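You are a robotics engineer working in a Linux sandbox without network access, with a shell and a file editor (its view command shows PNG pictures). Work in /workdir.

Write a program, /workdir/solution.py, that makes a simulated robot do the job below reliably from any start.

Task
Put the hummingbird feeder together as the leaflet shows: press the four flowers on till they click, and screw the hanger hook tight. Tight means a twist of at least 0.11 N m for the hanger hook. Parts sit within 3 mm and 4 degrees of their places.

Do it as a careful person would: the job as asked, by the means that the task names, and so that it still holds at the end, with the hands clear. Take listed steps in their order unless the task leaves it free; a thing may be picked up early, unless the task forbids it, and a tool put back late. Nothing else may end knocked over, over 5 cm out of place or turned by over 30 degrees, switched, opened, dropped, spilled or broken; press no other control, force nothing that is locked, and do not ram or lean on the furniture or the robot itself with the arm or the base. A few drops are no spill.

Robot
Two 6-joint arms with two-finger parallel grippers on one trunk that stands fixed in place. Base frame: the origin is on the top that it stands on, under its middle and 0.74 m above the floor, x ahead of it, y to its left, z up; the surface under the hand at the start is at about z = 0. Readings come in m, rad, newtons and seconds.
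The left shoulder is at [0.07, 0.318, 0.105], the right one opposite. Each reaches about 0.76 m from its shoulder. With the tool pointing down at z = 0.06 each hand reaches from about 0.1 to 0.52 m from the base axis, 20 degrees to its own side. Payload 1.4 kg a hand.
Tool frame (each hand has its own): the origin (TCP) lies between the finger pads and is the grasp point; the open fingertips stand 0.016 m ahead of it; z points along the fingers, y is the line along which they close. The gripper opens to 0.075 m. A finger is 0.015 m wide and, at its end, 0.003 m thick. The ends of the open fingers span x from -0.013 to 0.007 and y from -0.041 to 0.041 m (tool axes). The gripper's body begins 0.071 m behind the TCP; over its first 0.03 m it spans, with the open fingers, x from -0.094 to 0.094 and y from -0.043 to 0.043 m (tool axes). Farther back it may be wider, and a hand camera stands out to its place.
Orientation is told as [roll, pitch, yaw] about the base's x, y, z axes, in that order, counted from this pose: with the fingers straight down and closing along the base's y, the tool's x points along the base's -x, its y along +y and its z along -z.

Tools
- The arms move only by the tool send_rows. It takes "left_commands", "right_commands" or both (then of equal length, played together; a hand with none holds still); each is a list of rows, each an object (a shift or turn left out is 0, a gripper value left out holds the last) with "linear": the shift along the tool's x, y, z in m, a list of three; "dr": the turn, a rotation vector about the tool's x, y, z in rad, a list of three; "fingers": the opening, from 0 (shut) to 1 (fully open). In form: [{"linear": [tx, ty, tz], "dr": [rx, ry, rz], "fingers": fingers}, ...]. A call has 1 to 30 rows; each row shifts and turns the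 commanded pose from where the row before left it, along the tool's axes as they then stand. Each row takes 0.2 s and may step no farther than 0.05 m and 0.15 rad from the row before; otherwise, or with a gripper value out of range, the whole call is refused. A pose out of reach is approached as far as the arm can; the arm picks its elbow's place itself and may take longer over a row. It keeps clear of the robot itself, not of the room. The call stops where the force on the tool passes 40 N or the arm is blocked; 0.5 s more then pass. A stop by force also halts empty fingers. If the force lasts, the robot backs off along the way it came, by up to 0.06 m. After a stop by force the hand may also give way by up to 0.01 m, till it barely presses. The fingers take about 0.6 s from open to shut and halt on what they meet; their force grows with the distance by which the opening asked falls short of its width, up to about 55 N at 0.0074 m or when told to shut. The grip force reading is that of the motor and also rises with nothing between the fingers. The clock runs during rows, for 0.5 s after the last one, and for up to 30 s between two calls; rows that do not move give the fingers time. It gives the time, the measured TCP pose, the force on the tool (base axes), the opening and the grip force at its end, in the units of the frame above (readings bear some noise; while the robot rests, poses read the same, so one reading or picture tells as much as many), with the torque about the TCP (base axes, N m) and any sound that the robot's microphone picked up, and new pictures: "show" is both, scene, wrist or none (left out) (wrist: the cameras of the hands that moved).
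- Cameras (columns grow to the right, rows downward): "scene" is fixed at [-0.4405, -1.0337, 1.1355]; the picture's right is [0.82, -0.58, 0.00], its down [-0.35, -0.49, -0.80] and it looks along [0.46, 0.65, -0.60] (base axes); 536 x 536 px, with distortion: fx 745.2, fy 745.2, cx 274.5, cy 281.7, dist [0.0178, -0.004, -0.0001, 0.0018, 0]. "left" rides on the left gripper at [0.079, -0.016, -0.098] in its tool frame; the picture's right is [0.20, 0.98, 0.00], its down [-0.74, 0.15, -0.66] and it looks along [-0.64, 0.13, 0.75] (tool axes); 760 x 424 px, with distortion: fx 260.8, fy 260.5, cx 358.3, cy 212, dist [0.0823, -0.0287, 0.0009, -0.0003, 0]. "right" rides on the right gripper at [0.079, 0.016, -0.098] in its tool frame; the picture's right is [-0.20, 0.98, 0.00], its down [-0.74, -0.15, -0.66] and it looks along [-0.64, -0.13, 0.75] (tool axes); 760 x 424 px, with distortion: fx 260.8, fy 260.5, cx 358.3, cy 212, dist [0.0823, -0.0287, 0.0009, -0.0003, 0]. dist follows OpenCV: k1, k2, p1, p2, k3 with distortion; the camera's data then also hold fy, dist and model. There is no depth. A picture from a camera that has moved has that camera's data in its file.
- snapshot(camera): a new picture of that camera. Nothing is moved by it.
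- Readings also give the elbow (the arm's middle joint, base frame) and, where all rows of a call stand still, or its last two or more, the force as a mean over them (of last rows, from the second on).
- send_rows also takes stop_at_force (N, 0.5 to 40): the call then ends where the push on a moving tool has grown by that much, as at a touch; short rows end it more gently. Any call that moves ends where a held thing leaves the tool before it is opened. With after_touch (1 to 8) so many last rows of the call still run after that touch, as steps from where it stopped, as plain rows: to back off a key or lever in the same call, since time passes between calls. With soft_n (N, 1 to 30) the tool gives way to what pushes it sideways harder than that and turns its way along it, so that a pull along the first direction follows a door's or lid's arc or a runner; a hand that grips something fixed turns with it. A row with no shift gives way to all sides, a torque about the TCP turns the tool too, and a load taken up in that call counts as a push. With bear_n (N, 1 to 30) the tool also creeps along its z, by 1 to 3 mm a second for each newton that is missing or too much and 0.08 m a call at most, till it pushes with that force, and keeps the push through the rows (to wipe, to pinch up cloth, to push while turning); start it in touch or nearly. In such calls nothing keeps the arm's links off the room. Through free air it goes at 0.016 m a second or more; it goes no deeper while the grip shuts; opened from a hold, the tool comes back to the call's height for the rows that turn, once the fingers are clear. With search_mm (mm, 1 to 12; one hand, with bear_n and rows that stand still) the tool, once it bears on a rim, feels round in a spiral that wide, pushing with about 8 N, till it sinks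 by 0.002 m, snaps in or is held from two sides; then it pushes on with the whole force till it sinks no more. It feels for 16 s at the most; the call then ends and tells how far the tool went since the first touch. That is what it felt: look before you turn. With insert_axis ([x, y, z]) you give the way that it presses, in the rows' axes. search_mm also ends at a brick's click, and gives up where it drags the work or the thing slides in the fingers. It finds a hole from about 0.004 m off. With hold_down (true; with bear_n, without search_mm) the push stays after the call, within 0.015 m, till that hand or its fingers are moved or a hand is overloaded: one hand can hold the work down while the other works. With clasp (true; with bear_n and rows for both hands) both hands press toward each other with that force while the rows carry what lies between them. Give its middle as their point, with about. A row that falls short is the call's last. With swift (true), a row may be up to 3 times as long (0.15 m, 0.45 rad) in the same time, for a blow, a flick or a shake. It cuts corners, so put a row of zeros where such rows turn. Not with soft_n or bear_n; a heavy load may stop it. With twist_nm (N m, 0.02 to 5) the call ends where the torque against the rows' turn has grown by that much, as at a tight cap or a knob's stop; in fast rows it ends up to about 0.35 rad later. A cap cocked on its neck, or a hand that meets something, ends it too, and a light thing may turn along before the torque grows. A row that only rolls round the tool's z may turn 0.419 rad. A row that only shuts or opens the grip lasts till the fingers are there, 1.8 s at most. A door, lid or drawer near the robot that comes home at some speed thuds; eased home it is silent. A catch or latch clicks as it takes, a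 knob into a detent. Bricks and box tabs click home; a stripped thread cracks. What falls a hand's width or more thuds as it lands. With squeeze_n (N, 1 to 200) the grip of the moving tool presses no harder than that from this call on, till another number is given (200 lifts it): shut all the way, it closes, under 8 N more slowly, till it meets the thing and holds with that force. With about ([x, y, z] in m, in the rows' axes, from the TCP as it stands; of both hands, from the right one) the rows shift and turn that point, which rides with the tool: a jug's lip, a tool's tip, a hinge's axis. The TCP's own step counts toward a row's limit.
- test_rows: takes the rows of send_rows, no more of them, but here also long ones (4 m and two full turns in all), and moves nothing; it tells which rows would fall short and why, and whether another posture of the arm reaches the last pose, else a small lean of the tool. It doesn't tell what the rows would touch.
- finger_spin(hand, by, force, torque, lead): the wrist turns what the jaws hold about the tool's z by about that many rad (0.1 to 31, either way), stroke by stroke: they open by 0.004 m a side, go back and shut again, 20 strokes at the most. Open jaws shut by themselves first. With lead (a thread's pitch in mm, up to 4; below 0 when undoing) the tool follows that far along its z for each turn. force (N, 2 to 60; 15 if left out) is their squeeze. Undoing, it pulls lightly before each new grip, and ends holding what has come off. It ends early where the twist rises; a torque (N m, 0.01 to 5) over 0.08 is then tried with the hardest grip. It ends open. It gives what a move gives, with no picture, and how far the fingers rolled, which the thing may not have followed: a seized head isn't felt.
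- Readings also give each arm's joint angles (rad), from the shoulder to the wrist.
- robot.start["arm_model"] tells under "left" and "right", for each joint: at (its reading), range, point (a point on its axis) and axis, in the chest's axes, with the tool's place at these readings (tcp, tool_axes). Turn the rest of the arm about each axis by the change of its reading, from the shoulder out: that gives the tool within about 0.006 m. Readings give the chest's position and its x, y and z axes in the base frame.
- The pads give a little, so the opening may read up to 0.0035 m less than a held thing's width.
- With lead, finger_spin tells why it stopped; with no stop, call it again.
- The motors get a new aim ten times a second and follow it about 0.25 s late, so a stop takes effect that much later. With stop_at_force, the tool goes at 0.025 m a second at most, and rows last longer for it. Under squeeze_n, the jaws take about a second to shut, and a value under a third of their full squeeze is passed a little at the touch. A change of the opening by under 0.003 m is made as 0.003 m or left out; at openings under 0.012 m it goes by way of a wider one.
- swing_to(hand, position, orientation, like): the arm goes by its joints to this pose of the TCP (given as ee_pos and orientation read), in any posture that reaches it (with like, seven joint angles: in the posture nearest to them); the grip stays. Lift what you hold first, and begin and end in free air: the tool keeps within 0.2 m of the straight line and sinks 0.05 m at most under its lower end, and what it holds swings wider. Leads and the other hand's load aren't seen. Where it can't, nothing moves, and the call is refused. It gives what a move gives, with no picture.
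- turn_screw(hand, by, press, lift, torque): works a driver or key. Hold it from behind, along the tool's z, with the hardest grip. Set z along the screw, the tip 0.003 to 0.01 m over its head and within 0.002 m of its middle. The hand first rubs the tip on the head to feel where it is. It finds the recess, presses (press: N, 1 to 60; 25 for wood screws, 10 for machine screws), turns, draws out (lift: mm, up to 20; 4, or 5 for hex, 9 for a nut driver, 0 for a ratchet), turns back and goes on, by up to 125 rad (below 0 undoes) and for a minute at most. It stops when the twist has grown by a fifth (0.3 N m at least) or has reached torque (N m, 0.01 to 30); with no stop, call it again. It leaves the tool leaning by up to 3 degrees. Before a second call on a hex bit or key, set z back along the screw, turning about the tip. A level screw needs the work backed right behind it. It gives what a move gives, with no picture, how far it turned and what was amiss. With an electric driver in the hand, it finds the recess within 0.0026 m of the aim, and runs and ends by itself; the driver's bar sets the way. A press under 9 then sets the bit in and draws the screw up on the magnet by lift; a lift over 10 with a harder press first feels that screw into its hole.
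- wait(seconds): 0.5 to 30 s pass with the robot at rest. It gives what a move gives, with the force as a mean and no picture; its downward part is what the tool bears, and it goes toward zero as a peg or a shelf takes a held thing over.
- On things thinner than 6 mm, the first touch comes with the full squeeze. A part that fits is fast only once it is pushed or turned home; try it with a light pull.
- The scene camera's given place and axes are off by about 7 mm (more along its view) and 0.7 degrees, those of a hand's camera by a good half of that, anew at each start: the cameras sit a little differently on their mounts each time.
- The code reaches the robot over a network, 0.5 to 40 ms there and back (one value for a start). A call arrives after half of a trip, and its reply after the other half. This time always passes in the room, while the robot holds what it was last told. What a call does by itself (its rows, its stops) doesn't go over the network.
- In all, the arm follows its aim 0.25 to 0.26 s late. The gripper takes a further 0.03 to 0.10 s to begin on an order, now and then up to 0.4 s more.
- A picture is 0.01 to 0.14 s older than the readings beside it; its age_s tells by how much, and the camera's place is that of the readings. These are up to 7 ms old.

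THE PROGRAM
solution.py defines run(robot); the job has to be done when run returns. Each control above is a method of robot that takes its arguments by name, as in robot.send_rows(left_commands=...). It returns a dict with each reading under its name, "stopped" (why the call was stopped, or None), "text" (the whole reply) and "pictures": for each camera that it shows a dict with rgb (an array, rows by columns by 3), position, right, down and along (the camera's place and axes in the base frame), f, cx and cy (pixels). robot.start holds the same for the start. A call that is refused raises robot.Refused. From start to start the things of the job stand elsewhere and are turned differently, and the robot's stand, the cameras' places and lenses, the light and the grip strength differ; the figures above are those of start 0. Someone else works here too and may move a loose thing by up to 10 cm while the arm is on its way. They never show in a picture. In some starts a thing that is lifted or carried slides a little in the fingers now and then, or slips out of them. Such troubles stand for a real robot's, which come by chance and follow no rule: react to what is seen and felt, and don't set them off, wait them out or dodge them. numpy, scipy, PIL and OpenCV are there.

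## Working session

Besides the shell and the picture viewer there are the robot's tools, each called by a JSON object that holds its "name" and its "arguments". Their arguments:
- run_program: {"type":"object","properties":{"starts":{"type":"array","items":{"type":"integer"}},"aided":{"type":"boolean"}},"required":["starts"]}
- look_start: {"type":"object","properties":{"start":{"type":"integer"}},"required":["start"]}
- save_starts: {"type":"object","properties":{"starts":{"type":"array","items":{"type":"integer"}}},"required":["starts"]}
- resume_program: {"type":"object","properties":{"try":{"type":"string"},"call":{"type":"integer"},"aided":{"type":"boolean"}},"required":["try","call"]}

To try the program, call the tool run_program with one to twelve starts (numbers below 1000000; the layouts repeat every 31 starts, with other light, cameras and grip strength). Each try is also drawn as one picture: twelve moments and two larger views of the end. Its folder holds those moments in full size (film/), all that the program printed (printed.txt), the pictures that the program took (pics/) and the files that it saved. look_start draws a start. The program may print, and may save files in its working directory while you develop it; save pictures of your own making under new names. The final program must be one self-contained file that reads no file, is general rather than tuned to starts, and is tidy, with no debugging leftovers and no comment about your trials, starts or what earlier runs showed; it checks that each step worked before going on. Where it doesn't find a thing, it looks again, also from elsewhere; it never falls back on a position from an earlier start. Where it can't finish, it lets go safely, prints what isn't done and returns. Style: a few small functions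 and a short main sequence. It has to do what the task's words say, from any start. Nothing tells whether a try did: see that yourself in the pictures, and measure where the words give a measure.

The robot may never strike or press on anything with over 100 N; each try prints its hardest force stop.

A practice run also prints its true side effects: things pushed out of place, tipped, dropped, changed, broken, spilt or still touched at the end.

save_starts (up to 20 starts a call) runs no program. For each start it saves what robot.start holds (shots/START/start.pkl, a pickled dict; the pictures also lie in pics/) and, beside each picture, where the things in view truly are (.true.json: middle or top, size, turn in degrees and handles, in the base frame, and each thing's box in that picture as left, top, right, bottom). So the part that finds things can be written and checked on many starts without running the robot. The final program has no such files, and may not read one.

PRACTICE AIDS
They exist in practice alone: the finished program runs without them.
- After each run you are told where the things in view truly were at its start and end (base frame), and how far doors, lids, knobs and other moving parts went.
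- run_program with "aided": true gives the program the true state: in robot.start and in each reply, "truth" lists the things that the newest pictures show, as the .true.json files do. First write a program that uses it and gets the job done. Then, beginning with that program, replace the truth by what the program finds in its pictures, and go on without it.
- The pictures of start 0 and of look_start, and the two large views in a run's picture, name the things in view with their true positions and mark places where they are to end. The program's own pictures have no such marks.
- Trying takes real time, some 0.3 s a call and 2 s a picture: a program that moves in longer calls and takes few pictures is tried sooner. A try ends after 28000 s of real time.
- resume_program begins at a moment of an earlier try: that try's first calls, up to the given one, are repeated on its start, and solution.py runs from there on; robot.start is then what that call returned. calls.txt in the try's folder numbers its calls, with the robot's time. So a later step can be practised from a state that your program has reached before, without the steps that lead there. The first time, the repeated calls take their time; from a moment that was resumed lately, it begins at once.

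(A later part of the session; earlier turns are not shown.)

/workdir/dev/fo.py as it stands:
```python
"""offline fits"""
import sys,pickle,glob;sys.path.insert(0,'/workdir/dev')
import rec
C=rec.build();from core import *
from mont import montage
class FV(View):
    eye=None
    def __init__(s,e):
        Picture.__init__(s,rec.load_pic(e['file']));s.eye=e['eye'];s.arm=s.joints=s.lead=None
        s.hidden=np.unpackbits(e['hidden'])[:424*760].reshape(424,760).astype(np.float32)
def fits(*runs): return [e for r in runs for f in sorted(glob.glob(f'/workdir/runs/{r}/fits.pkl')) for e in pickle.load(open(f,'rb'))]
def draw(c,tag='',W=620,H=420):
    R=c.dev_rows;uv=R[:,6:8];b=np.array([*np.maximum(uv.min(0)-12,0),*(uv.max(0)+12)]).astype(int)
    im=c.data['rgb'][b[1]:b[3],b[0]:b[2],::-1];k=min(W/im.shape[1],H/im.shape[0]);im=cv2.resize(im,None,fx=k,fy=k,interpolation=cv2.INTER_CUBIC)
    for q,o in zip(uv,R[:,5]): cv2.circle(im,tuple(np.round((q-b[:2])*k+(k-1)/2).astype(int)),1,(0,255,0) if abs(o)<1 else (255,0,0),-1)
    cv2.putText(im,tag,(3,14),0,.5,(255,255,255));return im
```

```bash
cd /workdir; cat src/e_scene.py; cat dev/rec.py dev/ed.py
```

```text
# ---------------------------------------------------------------- finding things

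CELL = .004
GRID = np.stack(np.meshgrid(np.arange(-.2, .9, CELL), np.arange(-.9, .9, CELL), [0], indexing='ij'), -1)[:, :, 0]


def spread(frame, shifts, turns):
    """The covariance of a pose that may be shifted along and turned about a frame's axes."""
    axes = np.kron(np.eye(2), frame[:3, :3])
    return axes @ np.diag(np.r_[shifts, turns] ** 2) @ axes.T


def on_table(shape, shift, height):
    """The covariance of the pose of a part that lies on the table."""
    if shape is HOOK:
        return spread(np.eye(4), (shift, shift, height + .003), [.1] * 3)
    return spread(np.eye(4), (shift, shift, height), [3 * height] * 3)


def on_grid(plan, points):
    return sample(plan, (points - GRID[0, 0])[..., 1::-1] / CELL)


def distance(mask):
    """How far each cell of a mask lies from the nearest cell outside it."""
    return CELL * cv2.distanceTransform(np.uint8(mask), cv2.DIST_L2, 5)


def annulus_mean(plan, inner, outer):
    """Each cell's mean over a ring round it; NaN where less than half of that ring is seen."""
    steps = np.arange(-int(outer / CELL), int(outer / CELL) + 1) * CELL
    radius = np.hypot(steps, steps[:, None])
    kernel = np.float32((radius >= inner) & (radius <= outer))
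    total, seen = (cv2.filter2D(np.float32(x), -1, kernel / kernel.sum(), borderType=cv2.BORDER_CONSTANT)
                   for x in (np.nan_to_num(plan), np.isfinite(plan)))
    return total / np.where(seen > .55, seen, np.nan)


def lying(plan, nut):
    """The hook's pose, from the place of its nut and the way in which the plan shows a thin line."""
    def ridge(angle):
        line = nut[:3, 3] + np.arange(.016, .064, CELL)[:, None] * heading(angle)
        middle, left, right = on_grid(plan, line + np.array([0, -.008, .008])[:, None, None] * heading(angle + rad(90)))
        return np.clip(np.nan_to_num(middle - np.maximum(left, right)), -.1, .1).mean()

    angle = max(rad(np.arange(0, 360, 3)), key=ridge)
    axes = np.c_[heading(angle + rad(90)), UP, heading(angle)]
    return pose(nut[:3, 3] + .013 * UP - .016 * heading(angle), axes) if ridge(angle) > .02 else None


class Sighting:
    """A shape's pose as one picture showed it; it moves along as the arm's errors are learnt."""

    def __init__(self, view, fit, quality):
        self.arm, self.joints, self.lead = view.arm, view.joints, view.lead
        self.frame, self.share, self.quality, self.range = fit.frame, fit.share, quality, norm(fit.frame[:3, 3])
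        axes, doubt = np.kron(np.eye(2), view.eye[:3, :3]), inv(fit.information + 30 * np.eye(6))
        self.doubt, self.rest = axes @ doubt @ axes.T, axes @ doubt @ fit.pull

    def pose(self, change=0):
        return self.arm.model(self.joints, self.lead, change)[0] @ self.arm.mount @ self.frame

    @cached_property
    def slope(self):
        now = self.pose()
        return np.transpose([gap(now, self.pose(change)) for change in 1e-4 * np.eye(len(ERRORS))]) / 1e-4


class View(Picture):
    """A picture together with the posture of the arm that took it."""

    def __init__(self, arm, data=None):
        super().__init__(data or arm.picture())
        self.arm, self.opening, self.hidden = arm, arm.opening, arm.screen()
        self.joints, self.lead = arm.joints, arm.aim - arm.joints

    @property
    def eye(self):
        return self.arm.model(self.joints, self.lead)[0] @ self.arm.mount

    def plan(self, image, height):
        """An image as seen from above on a level plane; NaN where it is hidden or seen too flatly."""
        eye, pixels = self.eye, np.full(GRID.shape[:2] + (2,), -9.)
        near = norm(GRID[..., :2] - eye[:2, 3], axis=2) < 2.2 * (eye[2, 3] - height)
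        points = apply(inv(eye), GRID[near] + height * UP)
        pixels[near] = np.where(points[:, 2:] > .02, self.project(points), -9)
        return sample(np.where(self.hidden, np.nan, image), pixels)

    def search(self, shape, height=.003):
        """Sightings of all that looks like this shape lying on the table."""
        colour, contrast, inner, outer, levels = shape.sign
        plans = [self.plan(self.maps[colour], level) for level in levels]
        score = np.nan_to_num(np.min([annulus_mean(plan, inner, outer)
                                      - annulus_mean(plan, outer + .006, 1.2 * outer + .015) for plan in plans], 0))
        peaks = (score > .25 * contrast) & (score == grown(score, int(max(outer, .015) / CELL)))
        guesses = [pose(GRID[x, y]) for x, y in np.argwhere(peaks)[np.argsort(-score[peaks])[:12]]]
        if shape is HOOK:
            guesses = [lying(plans[0], guess) for guess in guesses]
        return [self.locate(shape, guess, on_table(shape, .012, height)) for guess in guesses if guess is not None]

    def locate(self, shape, guess, doubt, turns=None):
        """The best fit of a shape near a pose; doubt is that pose's covariance, its own turn aside."""
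        eye = self.eye
        frame, axes = inv(eye) @ guess, np.kron(np.eye(2), eye[:3, :3])
        reach = np.clip(1.3 * self.focus[0] * doubt.diagonal()[:3].max() ** .5 / norm(frame[:3, 3]), 5, 30)
        doubt = axes.T @ doubt @ axes + spread(frame, (0, 0, 0), (0, 0, .3))
        fit = self.fit(shape, frame, doubt, self.hidden, np.geomspace(reach, 4, int(reach / 5) + 2))
        if fit.share > .25:
            spins = [spun(rad(angle)) for angle in turns or shape.turns]
            fits = [self.fit(shape, frame @ spin, doubt, self.hidden, (5, 3), fit.frame @ spin) for spin in spins]
            best = np.argmax([fit.share for fit in fits])
            fit = self.fit(shape, frame @ spins[best], doubt, self.hidden, (3, 2, 2), fits[best].frame)
        return Sighting(self, fit, fit.share * np.clip(self.contrast(shape, fit.frame), 0, 1))

    def contrast(self, shape, frame):
        """How far a shape's colour stands out from what is round it; 1 is as far as it should."""
        colour, usual = shape.sign[:2]
        mask = self.paint(dict(shape.layers)[colour], frame)[0]
        inside, outside = (self.maps[colour][part > self.hidden] for part in (mask, grown(mask, 6) - grown(mask, 2)))
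        return (np.percentile(inside, 35) - np.median(outside)) / usual if min(len(inside), len(outside)) > 15 else 0


def find_mount(views):
    """Where the camera sits on the hand, from the open fingers in the mean of some pictures."""
    picture = Picture({**views[0].data, 'rgb': np.mean([view.data['rgb'] for view in views], 0)})
    frame, lever = inv(MOUNTS[views[0].arm.hand]), np.eye(6)
    lever[:3, 3:] = np.cross(np.eye(3), frame[:3, 3]).T
    doubt = lever @ spread(np.eye(4), (.003, .003, .006), [.005] * 3) @ lever.T
    fingers = Shape('fingers', [('dark', jaws(views[0].opening))])
    fits = [picture.fit(fingers, frame, doubt, picture.paint([PALM], frame)[0],
                        (16, 12, 8, 5, 3, 2, 2), raised(frame, depth)) for depth in (-.007, 0, .007)]
    return inv(max(fits, key=lambda fit: fit.share).frame)


def calibrate(arms, tracks):
    """Fit the arms' errors so that the sightings in each track agree and stand level on the table."""
    count = len(ERRORS)
    prior = np.r_[np.tile(ERRORS, len(arms)), np.ones(2 * len(tracks))] ** -2
    for _ in range(2):
        misses, slopes = [], []
        for k, track in enumerate(tracks):
            poses = [sighting.pose() for sighting in track]
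            middle = np.mean(poses, 0)[:3, 3] * [1, 1, 0]
            for sighting, found in zip(track, poses):
                slope, first = np.zeros((5, len(prior))), count * arms.index(sighting.arm)
                slope[:, first:first + count] = sighting.slope[:5]
                slope[[0, 1], count * len(arms) + 2 * k + np.arange(2)] = -1
                noise = np.diag(np.repeat([.0003 + .003 * sighting.range, .004], [3, 2]) ** 2)
                white = inv(np.linalg.cholesky(sighting.doubt[:5, :5] + noise))
                miss = np.r_[found[:3, 3] - middle, np.cross(UP, found[:3, 2])[:2]]
                misses.append(white @ (miss + sighting.rest[:5]))
                slopes.append(white @ slope)
        if not misses:
            return
        misses, slopes = np.array(misses), np.array(slopes)
        drift, weight = np.r_[np.ravel([arm.errors for arm in arms]), np.zeros(2 * len(tracks))], np.ones(len(misses))
        for scale in (30, 15, 8, 5, 3, 3, 3, 3):
            weighted = (slopes * weight[:, None, None]).reshape(-1, len(prior)).T
            step = -np.linalg.solve(weighted @ slopes.reshape(-1, len(prior)) + np.diag(prior),
                                    weighted @ misses.ravel() + prior * drift)
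            weight = 1 / (1 + ((misses + slopes @ step) ** 2).sum(1) / scale ** 2)
        for arm, change in zip(arms, step[:count * len(arms)].reshape(-1, count)):
            arm.errors = arm.errors + change
    return norm(misses + slopes @ step, axis=1)  # DEV


def group(sightings, within):
    """Sightings gathered by place, the best supported group first."""
    groups = []
    for sighting in sorted(sightings, key=lambda sighting: -sighting.quality / (sighting.range + 1)):
        place = sighting.pose()[:2, 3]
        near = [track for middle, track in groups if norm(middle - place) < within]
        if near:
            near[0].append(sighting)
        else:
            groups.append((place, [sighting]))
    return sorted((track for _, track in groups), key=support, reverse=True)


def support(track):
    return sum(sighting.quality ** 4 for sighting in track)


def find_clutter(views, taken):
    """Likely heights of all that is not plain table top; taken marks where the parts lie."""
    rough = []
    for view in views:
        red, green, blue = np.log(np.moveaxis(view.maps['rgb'], -1, 0) + 8)
        plans = [view.plan(image, 0) for image in (green, 3 * (red - green), 3 * (blue - green))]
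        rough.append(norm([plan - annulus_mean(plan, 0, .016) for plan in plans], axis=0))
    rough = np.ma.median(np.ma.masked_invalid(rough), 0).filled(.3)
    rough = cv2.GaussianBlur(np.minimum(rough, .3), (0, 0), 1)
    taken = distance(~taken) < .022
    plain = taken | (rough < np.median(rough[~taken & (distance(~taken) < .03)]) + .05)
    labels = cv2.connectedComponents(np.uint8(distance(plain) > .02))[1]
    free = plain & (distance(~np.isin(labels, labels[taken & (labels > 0)])) < .03)
    return np.minimum(.02 * ~free + 1.5 * distance(~free), .28).astype(np.float32)


"""dev wrapper: logs every call; builds the module from src"""
import os
os.environ.setdefault('OPENBLAS_NUM_THREADS','1')
import glob,pickle,time,sys,types,re,io
import numpy as np,cv2
def source(dev=True):
    s=''.join(open(f).read() for f in sorted(glob.glob('/workdir/src/*.py')))
    return s if dev else ''.join(l for l in s.splitlines(True) if '# DEV' not in l)
SRC=None
def build():
    global SRC
    m=types.ModuleType('core');sys.modules['core']=m;s=SRC=SRC or source();p=f'/tmp/core_{abs(hash(s))%99999}.py';open(p,'w').write(s);exec(compile(s,p,'exec'),m.__dict__)
    cv2.setNumThreads(1);np.set_printoptions(suppress=True,linewidth=200,legacy='1.25');m.tell=tell;m.keep=keep;m.save=save
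    return m
CUR=None;LIMIT=[1100];N=[0];SHOTS=[]
def truth_of(R,name,near=None):
    T=[t for t in (R.truth or []) if t['name']==name]
    if not T: return None
    return T[0] if near is None else min(T,key=lambda t:np.linalg.norm(np.array(t['centre'])-near))
def tell(arm,tag,goal,part=None):
    import core as C
    R=arm.robot;e=C.gap(goal,arm.tool);r=arm.reply;h=arm.hand;x='';part=part or arm.load
    d=truth_of(R,'nectar dish')
    if part is not None and R.truth:
        est=(arm.tool@arm.held if arm.load else part.pose)[:3,3];t=truth_of(R,part.shape.name,est)
        if t:
            x=f"| true z {t['foot_top_z'][0]*1e3:.0f} tilt {t['tilt']}"
            if d and np.hypot(*(np.array(t['centre'])-d['centre'])[:2])<.08:
                o=np.array(t['centre'])-d['centre'];c=truth_of(R,'feeder cover')
                if part.shape is C.FLOWER and c: o=min((np.array(t['centre'])-c['centre']-.0476*C.heading(np.radians(c['yaw']+45+90*k)) for k in range(4)),key=lambda v:np.hypot(*v[:2]))
                x+=f" off {(o[:2]*1e3).round().astype(int)} dish {d['centre'][:2]} t{d['tilt']}"
    elif d and tag.startswith(('roll','stroke')):
        t=truth_of(R,'hanger hook')
        if t: x=f"| z {t['foot_top_z'][0]*1e3:.0f} t{t['tilt']} yaw {t['yaw']:.0f} rel {(t['yaw']-d['yaw'])%360:.0f} dish {d['centre'][:2]} t{d['tilt']}"
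    snd=[l for l in r['text'].split('\n') if not l.startswith(('left_','right_','chest','t:','left joints','right joints'))]
    print(f"  [{R.n} {R.t:.0f}s] {tag} e{(e[:3]*1e3).round(1)} {np.degrees(np.linalg.norm(e[3:])):.1f}d f{np.round(r[h+'_contact_force']).astype(int)} w{arm.opening*1e3:.1f}",x,*snd)
def keep(view,tag):
    import core as C
    R=view.dev_rows;uv=R[:,6:8]
    if not len(uv): return
    b=np.array([*np.maximum(uv.min(0)-15,0),*(uv.max(0)+15)]).astype(int)
    im=view.data['rgb'][b[1]:b[3],b[0]:b[2],::-1];k=min(470/im.shape[1],330/im.shape[0]);im=cv2.resize(im,None,fx=k,fy=k,interpolation=cv2.INTER_CUBIC)
    for q,o in zip(uv,R[:,5]): cv2.circle(im,tuple(np.round((q-b[:2])*k+(k-1)/2).astype(int)),1,(0,255,0) if abs(o)<1 else (255,0,0),-1)
    cv2.putText(im,f'{view.arm.robot.n} {tag}',(3,14),0,.5,(255,255,255));N[0]+=1;cv2.imwrite(f'fit{N[0]:03d}_{tag}.jpg',im)
class Rec:
    def __init__(s,robot,n=0):
        global CUR;CUR=s
        s.r=robot;s.start=robot.start;s.n0=n;s.Refused=robot.Refused;s.log=[];s.t0=time.time();s.truth=robot.start.get('truth');s.t=robot.start.get('t');s.n=n
    def __getattr__(s,name):
        if name.startswith('__'): raise AttributeError(name)
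        def call(**kw):
            if len(s.log)>LIMIT[0]: raise KeyboardInterrupt('call limit')
            r=getattr(s.r,name)(**kw);s.n+=1;s.truth=r.get('truth',s.truth);s.t=r.get('t',s.t)
            s.log.append((name,kw,{k:v for k,v in r.items() if k!='pictures'}));return r
        return call
    def dump(s): open('core.txt','w').write(SRC);pickle.dump(({k:v for k,v in s.start.items() if k!='pictures'},s.log),open('log.pkl','wb'))
SHAPES=('DISH','RING','COVER','FLOWER','MOAT','HOOK','STANDING')
class P(pickle.Pickler):
    def persistent_id(s,o):
        import core
        if type(o) is core.Picture: return ('cam',{k:(v if k!='rgb' else None) for k,v in o.data.items()})
        if isinstance(o,Rec): return 'robot'
        for n in SHAPES:
            if o is getattr(core,n): return n
class U(pickle.Unpickler):
    def persistent_load(s,k):
        import core
        if isinstance(k,tuple): return core.Picture({**k[1],'rgb':np.zeros((424,760,3),np.uint8)})
        return s.robot if k=='robot' else getattr(core,k)
def save(R,tag,*state):
    P(open(f'ck_{tag}.pkl','wb')).dump((R.n,state));print(f'== checkpoint {tag} call {R.n} t {R.t:.0f} cpu {time.process_time():.0f} real {time.time()-R.t0:.0f}')
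def restore(R,path):
    u=U(open(path,'rb'));u.robot=R;R.n,state=u.load();return state
class Replay:
    """a robot that answers from a run's log"""
    class Refused(Exception): pass
    def __init__(s,run):
        s.start,s.log=pickle.load(open(run+'/log.pkl','rb'));s.k=0
        s.start['pictures']={h:load_pic(f'{run}/pics/000_{h}.png') for h in('left','right') if os.path.exists(f'{run}/pics/000_{h}.png')}
        s.pics=[f for f in sorted(glob.glob(run+'/pics/*.png'),key=lambda f:int(os.path.basename(f).split('_')[0])) if not os.path.basename(f).startswith('000')]
    def __getattr__(s,name):
        if name.startswith('__'): raise AttributeError(name)
        def call(**kw):
            n,k,r=s.log[s.k];s.k+=1;assert n==name,(s.k,n,name)
            if n=='snapshot': r={**r,'pictures':{kw['camera']:load_pic(s.pics.pop(0))}}
            return r
        return call
def load_pic(f):
    import json
    d=json.load(open(f[:-4]+'.json'));d['rgb']=cv2.imread(f)[:,:,::-1].copy();d['file']=f;return d

def main(robot,job,ck=None,loud=0):
    """runs job(R,*state); all output goes to log.txt, only '==' lines and the end to stdout"""
    import contextlib,traceback
    R=Rec(robot);state=restore(R,ck) if ck else ();out=io.StringIO()
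    try:
        with contextlib.redirect_stdout(out): job(R,*state)
    except BaseException as e: out.write(traceback.format_exc())
    finally:
        R.dump();T=out.getvalue();open('log.txt','w').write(T);L=T.strip().split('\n')
        print(' '.join(l.split()[2]+'@'+l.split()[4] for l in L if l.startswith('== check')));print('\n'.join(l[:170] for l in L[-2:]))
def report(B):
    import core as C
    for p in B.parts:
        t=truth_of(CUR,p.shape.name,p.pose[:3,3]);c=C.apply(p.pose,.0585*C.UP) if p.shape is C.HOOK else p.pose[:3,3]
        if t: print(p.shape.name[-5:],((c-t['centre'])[:2]*1e3).round(),end='; ')
    print()
def sub(f,a,b,n=1):
    f='/workdir/src/'+f if '/' not in f else f
    s=open(f).read();assert a in s,(f,a);open(f,'w').write(s.replace(a,b,n))
def between(f,a,b,new):
    f='/workdir/src/'+f if '/' not in f else f
    s=open(f).read();i=s.index(a);j=s.index(b,i) if b else len(s);open(f,'w').write(s[:i]+new+s[j:])
```

```bash
cd /workdir; cat src/f_bench.py
```

```text
# ---------------------------------------------------------------- the bench and all that is on it

SURVEY = ([[rad(turn), -.6, 1.7, 1.35, 1.35, 1.65] for turn in (-40, 0, 40, 80)]
          + [[rad(turn), -.6, 1.7, 1.35, 1.79, -1.65] for turn in (85, 45, 5, -35)])
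KIT = (RING, COVER, FLOWER, FLOWER, FLOWER, FLOWER, MOAT, HOOK)
SPINS = np.array([spun(rad(angle)) for angle in range(0, 360, 15)])
HOVER, CLEAR = .05, .022
ROLL = np.array([-.044, 0, -.065])      # where the wrist's roll axis leaves the palm
SWEEP, SLACK = 1.57, .28                # the wrist's roll each way, and how far the hook's loop trails it


@dataclass(eq=False)
class Part:
    shape: Shape
    pose: np.ndarray
    track: list         # its sightings since it last moved

    def points(self):
        return apply(self.pose, np.concatenate(self.shape.pieces))


@dataclass
class Plan:
    cost: float
    arm: Arm = None
    pitch: float = 0
    grasp: np.ndarray = None    # the tool's pose where it takes the part
    release: np.ndarray = None  # and where it lets go of it


def pinch(place, yaw, pitch, tips):
    """The tool's pose with its pads at a place, leaning about the line along which they close."""
    axes = rot(yaw * UP) @ DOWN @ rot((0, -pitch, 0))
    height = tips + .008 * np.cos(pitch) + .0084 * abs(np.sin(pitch))
    return pose(np.r_[place[:2], height] - axes @ (-.002, 0, .008), axes)


def astride(arm, top, rolls):
    """Postures with the hand as upright as can be and the middle of its palm, where it rolls, at a place."""
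    turns = [rot(bearing(top - arm.base) * UP) @ DOWN @ rot((0, -lean, 0)) for lean in rad(range(7))]
    joints = arm.reach(np.array([pose(top - axes @ ROLL, axes) for axes in turns]))
    return np.array([np.r_[joints[np.isfinite(joints[:, 0]).argmax(), :5], -arm.side * roll] for roll in rolls])


def grasps(part, pitch):
    """Ways to take a part, in groups within which it sits alike in the hand."""
    frame, tips = part.pose, part.shape.grip[0]
    if part.shape is HOOK:
        place = apply(frame, .06 * UP)
        return [[pinch(place, bearing(side * frame[:, 2]), pitch, max(tips, place[2] - .011))] for side in (-1, 1)]
    if part.shape is STANDING:
        return [[pinch(apply(frame, .09 * UP), bearing(side * frame[:, 0]), pitch, tips)] for side in (1, -1)]
    if part.shape is RING:
        gaps = bearing(frame[:, 0]) + rad(np.arange(22.5, 360, 45))
        return [[pinch(frame[:3, 3] + .0955 * heading(at), at + side, pitch, tips) for at in gaps]
                for side in rad((90, -90))]
    return [[pinch(frame[:3, 3], yaw, pitch, tips) for yaw in rad(range(0, 360, 15))]]


def raise_map(heights, pieces):
    for piece in pieces:
        corners = cv2.convexHull(np.int32((piece - GRID[0, 0])[:, 1::-1] / CELL * 16))
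        heights = np.maximum(heights, cv2.fillConvexPoly(0 * heights, corners, float(piece[:, 2].max()), 8, 4))
    return heights


def crowding(tools, opening, heights):
    """How near the hand comes to the table and to things on it, at each of these poses."""
    points = hand(opening) @ tools[:, :3, :3].swapaxes(1, 2) + tools[:, None, :3, 3]
    near = sum(weight * np.maximum(np.nanmax(on_grid(grown(heights, cells), points) - points[..., 2], 1), 0)
               for cells, weight in ((0, 60), (2, 20), (5, 5)))
    return near + 1000 * np.maximum(.001 - points[..., 2].min(1), 0)


class Bench:
    """What is known of the table, the parts and the arms."""

    def __init__(self, robot):
        self.arms = [Arm(robot, 'left'), Arm(robot, 'right')]
        self.parts, self.tracks, self.fitted, self.tight = [], [], [], False
        self.clutter, self.table = np.zeros(GRID.shape[:2], np.float32), None

    def part(self, *shapes):
        """The loose part of such a shape that lies nearest to the feeder."""
        parts = [part for part in self.parts if part.shape in shapes]
        if not parts:
            raise Trouble(f'the {shapes[0].name} is not to be seen')
        return min(parts, key=lambda part: norm((part.pose - self.feeder.pose)[:2, 3]))

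    @property
    def feeder(self):
        return self.parts[0]

    def survey(self):
        """Look all over the table with both hands, learn the arms' errors and find the parts."""
        views = []
        for arm in self.arms:
            arm.relax()
            arm.follow([np.r_[arm.joints[0], REST[1:]]])
        for arm in self.arms:
            for posture in SURVEY:
                arm.follow([posture], 1.3)
                views.append(View(arm))
            arm.follow([REST], 1.3)
            arm.mount = find_mount(views[-len(SURVEY):])
            for view in views[-len(SURVEY):]:
                view.hidden = arm.screen()
        self.study(views)

    def make_way(self, arm):
        """Draw the other arm back."""
        for other in self.arms:
            if other is not arm and abs(other.joints - REST).max() > .2:
                self.travel(other, REST)

    def travel(self, arm, joints, **options):
        """Take an arm to a posture, with its hand and load passing over the other parts."""
        points = np.concatenate([hand(arm.opening), *arm.cargo()])
        hang = max(-(points @ tool[2, :3]).min() for tool in arm.chain(np.array([arm.joints, joints]))[0])
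        top = max(part.points()[:, 2].max() for part in self.parts if part is not arm.load)
        arm.travel(joints, top + CLEAR + hang, **options)

    def study(self, views):
        """Find the feeder and the parts that are still to go on it, the large ones first."""
        def find(shape, height, within):
            sightings = [seen for view in views for seen in view.search(shape, height) if seen.quality > .55]
            tracks = [track for track in group(sightings, within) if shape is HOOK or support(track) > .5]
            tracks = tracks[:wanted.count(shape)]
            self.tracks += tracks * (shape is not HOOK)
            return [Part(shape, None, track) for track in tracks]

        def settle():
            r = calibrate(self.arms, self.tracks)
            print('chi', np.median(r).round(2), r.max().round(1), [(p.shape.name[-4:], round(float(support(p.track)), 1)) for p in self.parts])  # DEV
            for part in self.parts:
                part.pose = grounded(part.shape, part.track[0].pose())

        wanted = [assembly(self.fitted) if self.fitted else DISH, *KIT[len(self.fitted):]]
        self.parts = find(wanted[0], .015, .1)
        if not self.parts:
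            raise Trouble('the dish is not to be seen')
        self.parts += [part for shape in (RING, COVER) if shape in wanted for part in find(shape, .015, .1)]
        settle()
        for view in views:
            view.hidden = view.hidden + view.paint(self.feeder.shape.pieces, inv(view.eye) @ self.feeder.pose)[0]
        self.parts += [part for shape in (FLOWER, MOAT, HOOK) if shape in wanted for part in find(shape, .003, .025)]
        settle()
        if self.table is None:
            taken = self.heights() > 0
            for part in self.parts:
                taken |= (norm(GRID - part.pose[:3, 3], axis=2) < part.shape.radius) & (part.shape is not HOOK)
            self.clutter = find_clutter(views, taken)
            self.table = cv2.fillConvexPoly(np.uint8(taken), cv2.convexHull(np.argwhere(taken)[:, ::-1]), 1) > 0

    def heights(self, *skip):
        """How high things stand on each cell of the table."""
        robot = [lathe((60, 70)), lathe((40, 600))]
        robot += [lathe((55, 350)) + arm.base for arm in self.arms]
        parts = [apply(part.pose, piece) for part in self.parts if part not in skip for piece in part.shape.pieces]
        return raise_map(self.clutter, robot + parts)

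    def effort(self, arm, tools, rise, opening, heights):
        """How hard it is for an arm to bring its tool straight down to each of these poses."""
        joints = arm.reach(np.array([tools, raised(tools, rise)]))
        strain = (.02 / arm.margin(joints) + .03 * joints[..., 5] ** 2 + .1 * joints[..., 1] ** 2).max(0)
        return np.nan_to_num(crowding(tools, opening, heights) + strain, nan=np.inf)

    def awkward(self, arm):
        """How hard it is for an arm to roll its hand over the feeder."""
        postures = astride(arm, apply(self.feeder.pose, (TIP + CROWN) * UP), np.linspace(-SWEEP, SWEEP + SLACK, 12))
        if np.isnan(postures).any():
            return np.inf
        tools = arm.model(postures)[0]
        return crowding(tools, .075, self.heights(self.feeder)).max() + 20 * norm(tools[6, :2, 2])

    def plan(self, part, goals, rise, toll=0, pitches=range(-20, 50, 10), lean=2):
        """The easiest way to take a part and to lower it by rise onto one of the goals, each with its toll."""
        heights, opening, best = self.heights(part), part.shape.grip[2], Plan(np.inf)
        for arm in self.arms:
            for pitch in sorted(rad(pitches), key=abs):
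                for tools in map(np.array, grasps(part, pitch)):
                    costs = self.effort(arm, tools, HOVER, opening, heights) + lean * pitch ** 2
                    grasp, cost = tools[costs.argmin()], costs.min()
                    if cost + np.min(toll) < best.cost:
                        releases = goals @ inv(part.pose) @ grasp
                        costs = cost + toll + self.effort(arm, releases, rise, opening, heights)
                        if costs.min() < best.cost:
                            best = Plan(costs.min(), arm, pitch, grasp, releases[costs.argmin()])
        return best

    def homes(self):
        """The arms that have the feeder within easy reach, or else the nearest one."""
        ranges = [norm(arm.base - self.feeder.pose[:3, 3]) for arm in self.arms]
        return [arm for arm, far in zip(self.arms, ranges) if far <= max(min(ranges), .345)]

    def plan_shift(self, part, stand=False):
        """The easiest way to move a part to a free place that suits an arm near the feeder."""
        radius, bases = STANDING.radius if stand else part.shape.radius, [arm.base for arm in self.homes()]
        heights = self.heights(part)
        if part is self.feeder:
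            radius, room = RING.radius, np.minimum(distance(heights == 0) + .02, distance(heights < .2) - .08)
        else:
            room = np.minimum(distance(heights == 0), norm(GRID - self.feeder.pose[:3, 3], axis=2) - RING.radius)
        places, room = GRID[::7, ::7][self.table[::7, ::7]], room[::7, ::7][self.table[::7, ::7]]
        tolls = np.array([30 * (norm(places - base, axis=1) - .28) ** 2 for base in bases])
        tolls += .01 / np.maximum(room - radius - .01, 1e-6)
        cells = np.argsort(tolls.min(0))[:60]
        centred = np.eye(4) if stand else pose(-centre(part) * [1, 1, 0]) @ grounded(part.shape, part.pose)
        goals = np.concatenate([pose(place) @ SPINS @ centred for place in places[cells]])
        tolls = np.repeat(tolls[:, cells], len(SPINS), axis=1)
        if stand:
            return self.plan(part, goals, HOVER, tolls.min(0), (33,), 0)
        if part.shape is HOOK:
            outward = goals[:, :3, 3] - np.array(bases)[:, None]
            tolls += 3 * np.maximum((goals[:, :3, 2] * outward).sum(2) / norm(outward, axis=2) + .7, 0) ** 2
        return self.plan(part, goals, HOVER, tolls.min(0))

    def vantages(self, arm, part, tool):
        """Postures near a tool pose, those first from which a part is seen best."""
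        shifts = np.array([(x, y, z) for x in (-.04, 0, .04, .08) for y in (-.12, -.06, 0, .06, .12) for z in (0, .04)])
        tools = np.array([pose(rot((bearing(tool[:, 1]) - rad(90)) * UP) @ (shift * [-1, 1, 1])) @ tool for shift in shifts])
        eyes, clear = inv(tools @ arm.mount) @ part.pose, 1 - arm.screen(arm.cargo())
        clear[:15], clear[-15:] = 0, 0
        costs = 1.5 * norm(shifts, axis=1) + .5 * self.effort(arm, tools, 0, .075, self.heights())
        for _, pieces in part.shape.layers:
            points = np.concatenate(pieces) @ eyes[:, :3, :3].swapaxes(1, 2) + eyes[:, None, :3, 3]
            costs -= np.nan_to_num(sample(clear, arm.camera.project(points))).mean(1) / len(part.shape.layers)
        print('   vantage', shifts[costs.argmin()], costs.min().round(2))  # DEV
        return arm.reach(tools[np.argsort(costs)[:min(3, np.isfinite(costs).sum())]])

    def note(self, part, view, seen):
        """Learn from a sighting of a part that lies on the table, and take it as the part's pose."""
        if part.shape is not HOOK:
            if not part.track or norm((seen.pose() - part.track[-1].pose())[:2, 3]) > .02:
                part.track = []
                self.tracks.append(part.track)
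            part.track.append(seen)
            calibrate(self.arms, self.tracks)
            seen = view.locate(part.shape, grounded(part.shape, seen.pose()), on_table(part.shape, .005, .002), (0,))
        part.pose = seen.pose()

    def spot(self, part, view, shift=.012):
        """Find a part in a view, where it was or, if it may have been shifted far, anywhere near."""
        turns = (0,) if part is self.feeder or shift < .01 else None
        seen = view.locate(part.shape, grounded(part.shape, part.pose), on_table(part.shape, shift, .004), turns)
        print('   spot', part.shape.name, round(seen.quality, 2), round(seen.share, 2), (1000 * (seen.pose() - part.pose)[:3, 3]).round(1))  # DEV
        keep(view, 'spot%.0f' % (100 * seen.quality))  # DEV
        if seen.share < .7 and shift > .01:
            others = [other.pose[:2, 3] for other in self.parts if other.shape is part.shape and other is not part]
            found = [seen for seen in view.search(part.shape)
                     if seen.quality > .5 and all(norm(seen.pose()[:2, 3] - at) > .02 for at in others)]
            seen = max([seen, *found], key=lambda seen: seen.share)
        found = seen.share > .6 and (seen.quality > .35 or part is self.feeder)
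        if found:
            self.note(part, view, seen)
        return found


def centre(part):
    return apply(part.pose, (part.shape is HOOK) * .055 * UP)


def grounded(shape, frame):
    """The nearest pose in which a part lies on the table."""
    if shape is HOOK:
        return raised(frame, np.clip(apply(frame, .019 * UP)[2], .0124, .023) - apply(frame, .019 * UP)[2])
    return pose(frame[:3, 3] * [1, 1, 0], rot(bearing(frame[:, 0]) * UP))
```

```bash
cd /workdir; cat src/g_task.py src/h_screw.py
```

```text
# ---------------------------------------------------------------- picking and placing

NUDGES = [.001 * max(k - 1, 0) ** .5 * heading(2.4 * k) for k in range(18)]


def nearest(poses, to):
    return min(poses, key=lambda frame: norm(gap(frame, to) * np.repeat([1, .1], 3)))


def holds(arm):
    width = arm.load.shape.grip[1]
    return abs(arm.opening - width) < min(.005, .7 * width)


def glance(arm):
    """A view from the hand; a load is checked in it, and then hidden from further fits."""
    view = View(arm)
    if arm.load:
        shape, tool = arm.load.shape, arm.tool
        if not holds(arm):
            raise Slip(f'the {shape.name} slipped')
        doubt = spread(tool, (.003, .002, .0015), (.03, .06, .03))
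        seen = view.locate(shape, tool @ arm.held, doubt, None if shape is FLOWER else (0,))
        print('   held', round(seen.share, 2), (1000 * gap(arm.held, arm.mount @ seen.frame)).round(1))  # DEV
        keep(view, 'held%.0f' % (100 * seen.share))  # DEV
        if seen.share > .4:
            arm.held = arm.mount @ seen.frame
        view.hidden = arm.screen(arm.cargo())
    return view


def look(bench, arm, part, tool):
    """Find a part from near a tool pose, trying several vantages."""
    for joints in filter(arm.allows, bench.vantages(arm, part, tool)):
        bench.travel(arm, joints, opening=None if arm.load else .075)
        view = glance(arm)
        if bench.spot(part, view):
            return view
    raise Trouble(f'the {part.shape.name} is not where it was')


def lower(arm, tool, beyond=.004, step=.01):
    """Lower the tool step by step onto a pose and a little beyond; returns by how much it misses it."""
    drift, start = np.zeros(3), gap(tool, arm.tool)[2]
    for height in np.linspace(start, -beyond, 2 + int(max(start + beyond, 0) / step))[1:]:
        bias = arm.bias
        arm.move(pose(height * UP - drift) @ tool, .3)
        miss = gap(raised(tool, height), arm.tool)[:3]
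        tell(arm, 'down %.0f' % (1000 * height), raised(tool, height))  # DEV
        if miss[2] > .002:
            arm.bias = bias
        if miss[2] > .0055:
            break
        drift += miss * [.4, .4, 0]
    return miss + height * UP


def take(bench, part, planner):
    """Pick a part up as the planner says, after a close look at it; returns the plan."""
    for _ in range(12):
        plan = planner()
        if plan.arm is None:
            raise Trouble(f'the {part.shape.name} is out of reach')
        arm = plan.arm
        print(' take', part.shape.name, arm.hand, 'cost %.2f pitch %.0f' % (plan.cost, np.degrees(plan.pitch)), arm.reach(plan.grasp).round(2))  # DEV
        bench.make_way(arm)
        if not all(map(arm.allows, arm.reach(np.array([plan.grasp, plan.release])))):
            continue
        look(bench, arm, part, raised(plan.grasp, HOVER))
        grasp = nearest(np.concatenate(grasps(part, plan.pitch)), plan.grasp)
        if norm(gap(grasp, plan.grasp)[:3]) < .025:
            break
    else:
        raise Trouble(f'there is no way to take the {part.shape.name}')
    arm.move(raised(grasp, .04), opening=part.shape.grip[2])
    if lower(arm, grasp, 0, .017)[2] > .006:
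        raise Trouble(f'the fingers met something by the {part.shape.name}')
    arm.grip(0)
    arm.load, arm.held, part.track = part, inv(arm.tool) @ part.pose, []
    tell(arm, 'shut', grasp)  # DEV
    arm.move(raised(grasp, HOVER))
    if not holds(arm):
        raise Trouble(f'the fingers missed the {part.shape.name}')
    return plan


def let_go(arm, rise):
    part, arm.load = arm.load, None
    arm.grip(part.shape.grip[2])
    part.pose = arm.tool @ arm.held
    arm.move(raised(arm.tool, rise))


def set_down(bench, arm, release):
    """Carry the load to a place on the table, given by the tool's pose there."""
    part = arm.load
    bench.travel(arm, arm.reach(raised(release, HOVER)))
    glance(arm)
    if part.shape.name == HOOK.name:
        part.shape = STANDING if (arm.tool @ arm.held)[2, 2] > .7 else HOOK
    lower(arm, grounded(part.shape, arm.tool @ arm.held) @ inv(arm.held), .003, .017)
    let_go(arm, HOVER + .05 * (part.shape is STANDING))
    part.pose = grounded(part.shape, part.pose)


def shift(bench, part):
    """Move a part to a better place on the table."""
    plan = take(bench, part, lambda: bench.plan_shift(part))
    set_down(bench, plan.arm, plan.release)


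def fetch(bench, part, planner):
    """Pick a part up as the planner says, after moving it nearer if need be."""
    for bearable in (1, 2.5, 6):
        if planner().cost < max(bearable, bench.plan_shift(part).cost + .6):
            break
        shift(bench, part)
    return take(bench, part, planner)


def stand(bench, hook):
    """Stand the lying hook up on the table, so that it can be taken from above."""
    plan = fetch(bench, hook, lambda: bench.plan_shift(hook, stand=True))
    set_down(bench, plan.arm, plan.release)


def make_room(bench):
    """Move what lies on the ring or where the ring is to go, and the feeder if it stands badly."""
    feeder = bench.feeder
    rings = [part for part in bench.parts if part.shape is RING]
    for part in bench.parts[1:]:
        if rings and part not in rings and any((abs(norm((part.points() - other.pose[:3, 3])[:, :2], axis=1) - .083)
                                                < reach).any() for other, reach in ((rings[0], .018), (feeder, .022))):
            shift(bench, part)
    trouble = min(map(bench.awkward, bench.arms))
    if rings:
        trouble += 200 * bench.clutter[norm(GRID - feeder.pose[:3, 3], axis=2) < RING.radius].max()
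    print(' awkward %.1f' % trouble)  # DEV
    if trouble > 1.5 and len(bench.fitted) <= KIT.index(MOAT) and bench.plan_shift(feeder).cost < min(trouble, 10):
        shift(bench, feeder)


# ---------------------------------------------------------------- putting parts on the feeder

def upright(frame, on):
    """The pose at the origin of another and along its z that is otherwise turned like this one."""
    return on @ spun(2 * np.arctan2(*Rotation.from_matrix(on[:3, :3].T @ frame[:3, :3]).as_quat()[2:]))


def press(arm):
    """Press down ever harder; tells whether something clicked."""
    joints, aim, tool, clicked = arm.joints, arm.aim, arm.tool, False
    for force in (10, 16, 21, 26):
        clicked = 'snap' in arm.send(np.linspace(arm.aim, arm.strain(joints, force), 4)[1:], rest=2)
        tell(arm, 'press %d' % force, tool)  # DEV
        if clicked or norm(gap(tool, arm.tool)[:3]) > .01 or norm(arm.reply[arm.hand + '_contact_force']) > 31:
            break
    arm.send(np.linspace(arm.aim, aim, 4)[1:])
    return clicked


def seats(bench, shape):
    """The free places for a part, in the feeder's frame."""
    if shape is not FLOWER:
        return [pose(shape.seat[0] * UP)]
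    taken = [seat[:2, 3] for kind, seat in bench.fitted if kind is FLOWER]
    places = [np.r_[port[:, :2].mean(0), shape.seat[0]] for port in PORTS]
    return [pose(place) for place in places if all(norm(place[:2] - at) > .02 for at in taken)]


def sight(bench, arm):
    """Look at the load over the feeder; returns where it is from the feeder's foot."""
    bench.spot(bench.feeder, glance(arm), .004)
    return apply(inv(bench.feeder.pose), (arm.tool @ arm.held)[:3, 3])


def start_thread(bench, arm):
    """If the held hook has gone over the rod's tip, give it a first turn; tells whether it is on."""
    offset = sight(bench, arm)
    print('   offset', (1000 * offset).round(1))  # DEV
    if norm(offset[:2]) > .003:
        return False
    axis = pose((arm.tool @ arm.held)[:3, 3])
    tools = np.array([raised(axis @ spun(-angle) @ inv(axis) @ arm.tool, -.002) for angle in np.arange(1, 7) / 10])
    path = arm.reach(tools)
    arm.follow(path[arm.margin(path) > .1], .6)
    offset = sight(bench, arm)
    print('   offset', (1000 * offset).round(1))  # DEV
    tell(arm, 'turned', tools[-1])  # DEV
    return norm(offset[:2]) < .0014


def offer(bench, part):
    """Fetch a part and lower it onto its seat; returns the arm, which still holds it, and the seat."""
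    def planner():
        goals = np.concatenate([feeder.pose @ seat @ SPINS for seat in seats(bench, part.shape)])
        return bench.plan(part, goals, TIP + CLEAR - floor, lean=4)

    def goal(height):
        return upright(plan.release @ arm.held, feeder.pose @ raised(seat, height - floor)) @ inv(arm.held)

    feeder, (floor, entry) = bench.feeder, part.shape.seat
    plan = fetch(bench, part, planner)
    arm = plan.arm
    seat = min(seats(bench, part.shape), key=lambda seat: norm((feeder.pose @ seat - plan.release @ arm.held)[:3, 3]))
    for nudges in np.reshape(NUDGES, (3, -1, 3)):
        look(bench, arm, feeder, goal(TIP + CLEAR))
        arm.move(goal(TIP + CLEAR))
        drift = np.zeros(3)
        for nudge in nudges:
            arm.move(pose(nudge - drift) @ goal(entry + .014), .4)
            sight(bench, arm)
            miss = lower(arm, pose(nudge - drift) @ goal(floor))
            if part.shape is STANDING:
                done = start_thread(bench, arm)
            elif part.shape is FLOWER:
                done = miss[2] < .0075 and press(arm)
            else:
                done = miss[2] < .0055
            if done:
                return arm, seat
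            drift += (miss - drift) * [.5, .5, 0]
            arm.move(raised(arm.tool, .008), .4)
        arm.move(goal(TIP + CLEAR), .4)
    raise Trouble(f'the {part.shape.name} does not go on')


def confirm(bench, arm, part, seat):
    """See that a part sits on its seat, and count it to the feeder."""
    feeder = bench.feeder
    feeder.track = []
    arm.grip(.075)
    view = View(arm)
    seen = view.locate(part.shape, upright(part.pose, feeder.pose @ seat), spread(np.eye(4), (.002, .002, .003), [.03] * 3), (0,))
    keep(view, 'placed')  # DEV
    place = seen.pose()
    print('   placed', part.shape.name, round(seen.quality, 2), (1000 * (place - feeder.pose @ seat)[:3, 3]).round(1), 'tilt', np.degrees(place[:2, 2]).round(1))  # DEV
    frame = grounded(part.shape, place if part.shape in (RING, COVER) else feeder.pose)
    turn = spun(bearing(feeder.pose[:, 0]) - bearing(frame[:, 0]))
    bench.fitted = [(shape, turn @ at) for shape, at in bench.fitted]
    bench.fitted.append((part.shape, seat @ spun(bearing(place[:, 0]) - bearing(frame[:, 0]))))
    bench.parts.remove(part)
    feeder.shape, feeder.pose = assembly(bench.fitted), frame
    bench.spot(feeder, view, .004)
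    tell(arm, 'done', arm.tool, part)  # DEV


def fit_on(bench, shape):
    """Put the next part on the feeder."""
    part = bench.part(shape, *[STANDING] * (shape is HOOK))
    if part.shape is HOOK:
        stand(bench, part)
    arm, seat = offer(bench, part)
    let_go(arm, max(HOVER, TIP + .01 - shape.seat[0]))
    confirm(bench, arm, part, seat)


# ---------------------------------------------------------------- screwing the hook tight

PITCH, RUN = .001, 7        # the thread's pitch, and the half turns for which it runs free
TIGHT = .23                 # N m beyond the wrist's friction; twice what is asked


def roll(arm, posture):
    """Roll the hand with the hook's loop between its fingers; the loop may knock about in them."""
    for _ in range(5):
        try:
            return arm.follow([posture], rest=2)
        except Slip:
            pass


def tighten(arm, force, friction):
    """Hold the feeder down by the hook's top and roll on in small steps; tells whether the hook is tight."""
    lower(arm, raised(arm.tool, -.006), .008, .004)
    aim = arm.strain(arm.joints, force, ROLL)
    arm.send(np.linspace(arm.aim, np.r_[aim[:5], arm.aim[5]], 4)[1:])
    for angle in np.arange(-arm.side * arm.joints[5], SWEEP + SLACK + .1, .09):
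        try:
            arm.send([np.r_[aim[:5], -arm.side * angle]], rest=2)
        except Slip:
            print('   slip')  # DEV
            continue
        tell(arm, 'roll %.2f twist %.2f' % (angle, arm.twist()), arm.tool)  # DEV
        if arm.twist() > friction + TIGHT:
            return True
    return False


def screw(bench):
    """Turn the hook by its loop, half a turn at a time, till it is tight."""
    def crown(stroke):
        return apply(feeder.pose, (HOOK.seat[0] + CROWN + .006 - PITCH * min(stroke, RUN + 1) / 2) * UP)

    def beside(height):
        return pinch(crown(0), bearing(crown(0) - arm.base), rad(30), crown(0)[2] + height)

    feeder, arm, frictions = bench.feeder, min(bench.arms, key=bench.awkward), []
    bench.make_way(arm)
    view = look(bench, arm, feeder, beside(.005))
    seen = view.locate(STANDING, feeder.pose @ bench.fitted[-1][1], spread(np.eye(4), [.002] * 3, [.01] * 3))
    keep(view, 'loop')  # DEV
    print('   loop', round(seen.quality, 2), np.degrees(bearing(seen.pose()[:, 0])).round())  # DEV
    arm.move(beside(.005))
    arm.move(beside(-.04))
    arm.follow(astride(arm, crown(0), [0]), .5)
    start = wrap(bearing(arm.tool[:, 0]) - bearing(seen.pose()[:, 0]), np.pi)
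    for stroke in range(RUN + 8):
        first, last = astride(arm, crown(stroke), [start, SWEEP + SLACK])
        arm.follow([first])
        arm.grip(.013)
        arm.grip(.002)
        tell(arm, 'stroke %d' % stroke, arm.model(first)[0])  # DEV
        if stroke <= RUN:
            roll(arm, last)
            frictions.append(arm.twist())
            tell(arm, 'rolled %.2f' % arm.twist(), arm.model(last)[0])  # DEV
        else:
            bench.tight = tighten(arm, min(2 * stroke + 2, 26), np.median(frictions))
            roll(arm, astride(arm, crown(stroke), [-arm.side * arm.joints[5] - .12])[0])
        arm.grip(.075)
        if bench.tight:
            break
        bench.spot(feeder, View(arm))
        save(arm.robot, 's%d' % stroke, bench)  # DEV
        start = -SWEEP
    arm.follow(astride(arm, crown(0), [0]))
    arm.follow([arm.reach(beside(-.04))], .5)
    arm.move(beside(.02))
    if not bench.tight:
        raise Trouble('the hook does not get tight')


# ---------------------------------------------------------------- the job

def withdraw(bench):
    """Put back what a hand still holds, and draw the arms back."""
    for arm in bench.arms:
        if arm.load and holds(arm):
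            set_down(bench, arm, arm.load.pose @ inv(arm.held))
        arm.load = None
        if abs(arm.joints - REST).max() > .2:
            arm.grip(.075)
            bench.travel(arm, REST)


def assemble(bench):
    for shape in KIT[len(bench.fitted):]:
        make_room(bench)
        fit_on(bench, shape)
        save(bench.arms[0].robot, 'p%d' % len(bench.fitted), bench)  # DEV
    screw(bench)
```

```bash
cd /workdir; cat dev/lay.py dev/cm.py dev/pecks.py; ls; ls runs | tail -12; ls shots | head -50; ls runs/024_start7 runs/024_start7/film
```

```text
import json,glob,pickle,numpy as np
import cv2
def things(s):
    out={}
    for c in ['scene','left','right']:
        for t in json.load(open(f'shots/{s}/pics/000_{c}.true.json'))['things']:
            out[(t['name'],tuple(t['centre']))]=t
    return list(out.values())
if __name__=='__main__':
    ims=[]
    for s in range(32):
        T=things(s)
        print('---',s)
        im=np.full((260,420,3),255,np.uint8)
        P=lambda c:(int(210-c[1]*220),int(200-c[0]*220))
        for t in T:
            n=t['name']
            if any(k in n for k in['nectar','perch','cover','moat','hook','leaflet']): print('  ',n,t['centre'],t['size'],t['yaw'],t['tilt'],t['foot_top_z'],{k:v for k,v in t.items() if k not in['name','centre','size','yaw','tilt','foot_top_z','box']})
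            col={'nectar dish':(200,150,0),'perch ring':(0,0,255),'feeder cover':(255,0,255),'ant moat':(0,160,0),'feeder flower':(0,200,220),'hanger hook':(0,80,160),'hook block':(0,0,0)}.get(n,(170,170,170))
            if n=='hanger hook':
                cv2.circle(im,P(t['centre']),3,col,-1)
            elif 'leaflet' in n:
                a=np.radians(t['yaw']);u=np.array([np.cos(a),np.sin(a)])*t['size'][0]/2;c=np.array(t['centre'][:2])
                cv2.line(im,P(c-u),P(c+u),(0,0,0),2)
            else: cv2.circle(im,P(t['centre']),int(t['size'][0]*110),col,1)
        for y in(.3,-.3): cv2.circle(im,P((.06,y)),8,(0,0,0),-1); cv2.circle(im,P((.06,y)),int(.5*220),(220,220,220),1)
        cv2.putText(im,str(s),(5,20),0,.6,(0,0,0),2);cv2.rectangle(im,(0,0),(419,259),(0,0,0))
        ims.append(im)
    from mont import montage
    cv2.imwrite('dev/lay.png',montage(ims,4))
"""clutter maps of checkpoints with the true leaflet"""
from fo import *
from lay import things
import os
def show(B,s,extra=None):
    H=B.heights();im=cv2.applyColorMap(np.uint8(np.clip(H/.28,0,1)**.6*255),cv2.COLORMAP_JET);im[B.table&(H==0)]=(90,40,0)
    P=lambda p:tuple(int(x) for x in np.round((np.array(p)[:2]-GRID[0,0,:2])[::-1]/CELL))
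    for t in things(s%31):
        if 'leaflet' in t['name']:
            a=rad(t['yaw']);u=heading(a)*t['size'][0]/2;c=np.array(t['centre']);cv2.line(im,P(c-u),P(c+u),(255,255,255),1);print(s,t['size'],t['tilt'],t['foot_top_z'],t['centre'])
        elif not any(k in t['name'] for k in('feeder','dish','ring','moat','hanger')): cv2.circle(im,P(t['centre']),int(t['size'][0]/2/CELL),(255,255,255),1)
    if extra is not None:
        for p in extra: cv2.circle(im,P(p),0,(255,0,255),-1)
    return np.ascontiguousarray(im[::-1,::-1][10:240,20:380])
if __name__=='__main__':
    os.chdir('/workdir');ims=[]
    for run in sys.argv[1:]:
        R=rec.Rec(rec.Replay(run));B,=rec.restore(R,run+'/ck_p0.pkl');s=int(run.split('start')[1]);ims.append(cv2.resize(show(B,s),None,fx=1.3,fy=1.3))
    cv2.imwrite('/tmp/m.png',montage(ims,3))
"""per flower/hook/moat/cover: pecks needed, and the errors at the first peck"""
import sys,re,numpy as np
for run in sys.argv[1:]:
    T=open(run+'/log.txt').read();out=[]
    for blk in T.split(' take ')[1:]:
        name=blk.split()[1]
        if 'spot feeder 0' not in blk and 'spot feeder 1' not in blk: continue
        after=blk.split('] shut')[-1].split('] stroke')[0]
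        if 'spot feeder 0' not in after: continue
        pe=[p for p in after.split('   held') if '] down' in p]
        if not pe: continue
        m=re.search(r'down (-?\d+) e\[\s*(\S+)\s+(\S+)\s+(\S+?)\s*\].*true z (\d+) tilt (\d+)(?: off \[\s*(\S+)\s+(\S+)\])?',pe[0])
        dz=sum(float(re.findall(r'-?\d+\.\d*',p.split('[')[1])[2]) for p in after.split('   held')[1:] if after.index(p)<=after.index(pe[0]))
        fl={'flower':46.2,'cover':35.3,'moat':63.8,'ring':18,'hook':94}[name]
        out.append(f"{name[:4]} n{len(pe)}"+(f" z{int(m[5])-fl-int(m[1])-float(m[4]):+.1f}({dz:+.1f}) xy{m[7]},{m[8]}" if m and name in('flower','hook') else ''))
    print(run[-11:],'; '.join(out))
dev
pics
runs
shots
solution.py
src
start0
020_start29
021_start29
022_start29
023_start29
024_start0
024_start1
024_start12
024_start17
024_start22
024_start30
024_start5
024_start7
0
1
10
11
12
13
14
15
16
17
18
19
2
20
21
22
23
24
25
26
27
28
29
3
30
31
32
33
34
35
36
37
38
39
4
5
6
7
8
9
runs/024_start7:
calls.txt
ck_p0.pkl
ck_trouble.pkl
core.txt
film
film.png
fit001_spot87.jpg
log.pkl
log.txt
pics
printed.txt
solution.py

runs/024_start7/film:
00_0s.png
01_14s.png
02_20s.png
03_34s.png
04_46s.png
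05_54s.png
06_66s.png
07_71s.png
08_87s.png
09_98s.png
10_116s.png
11_128s.png
```

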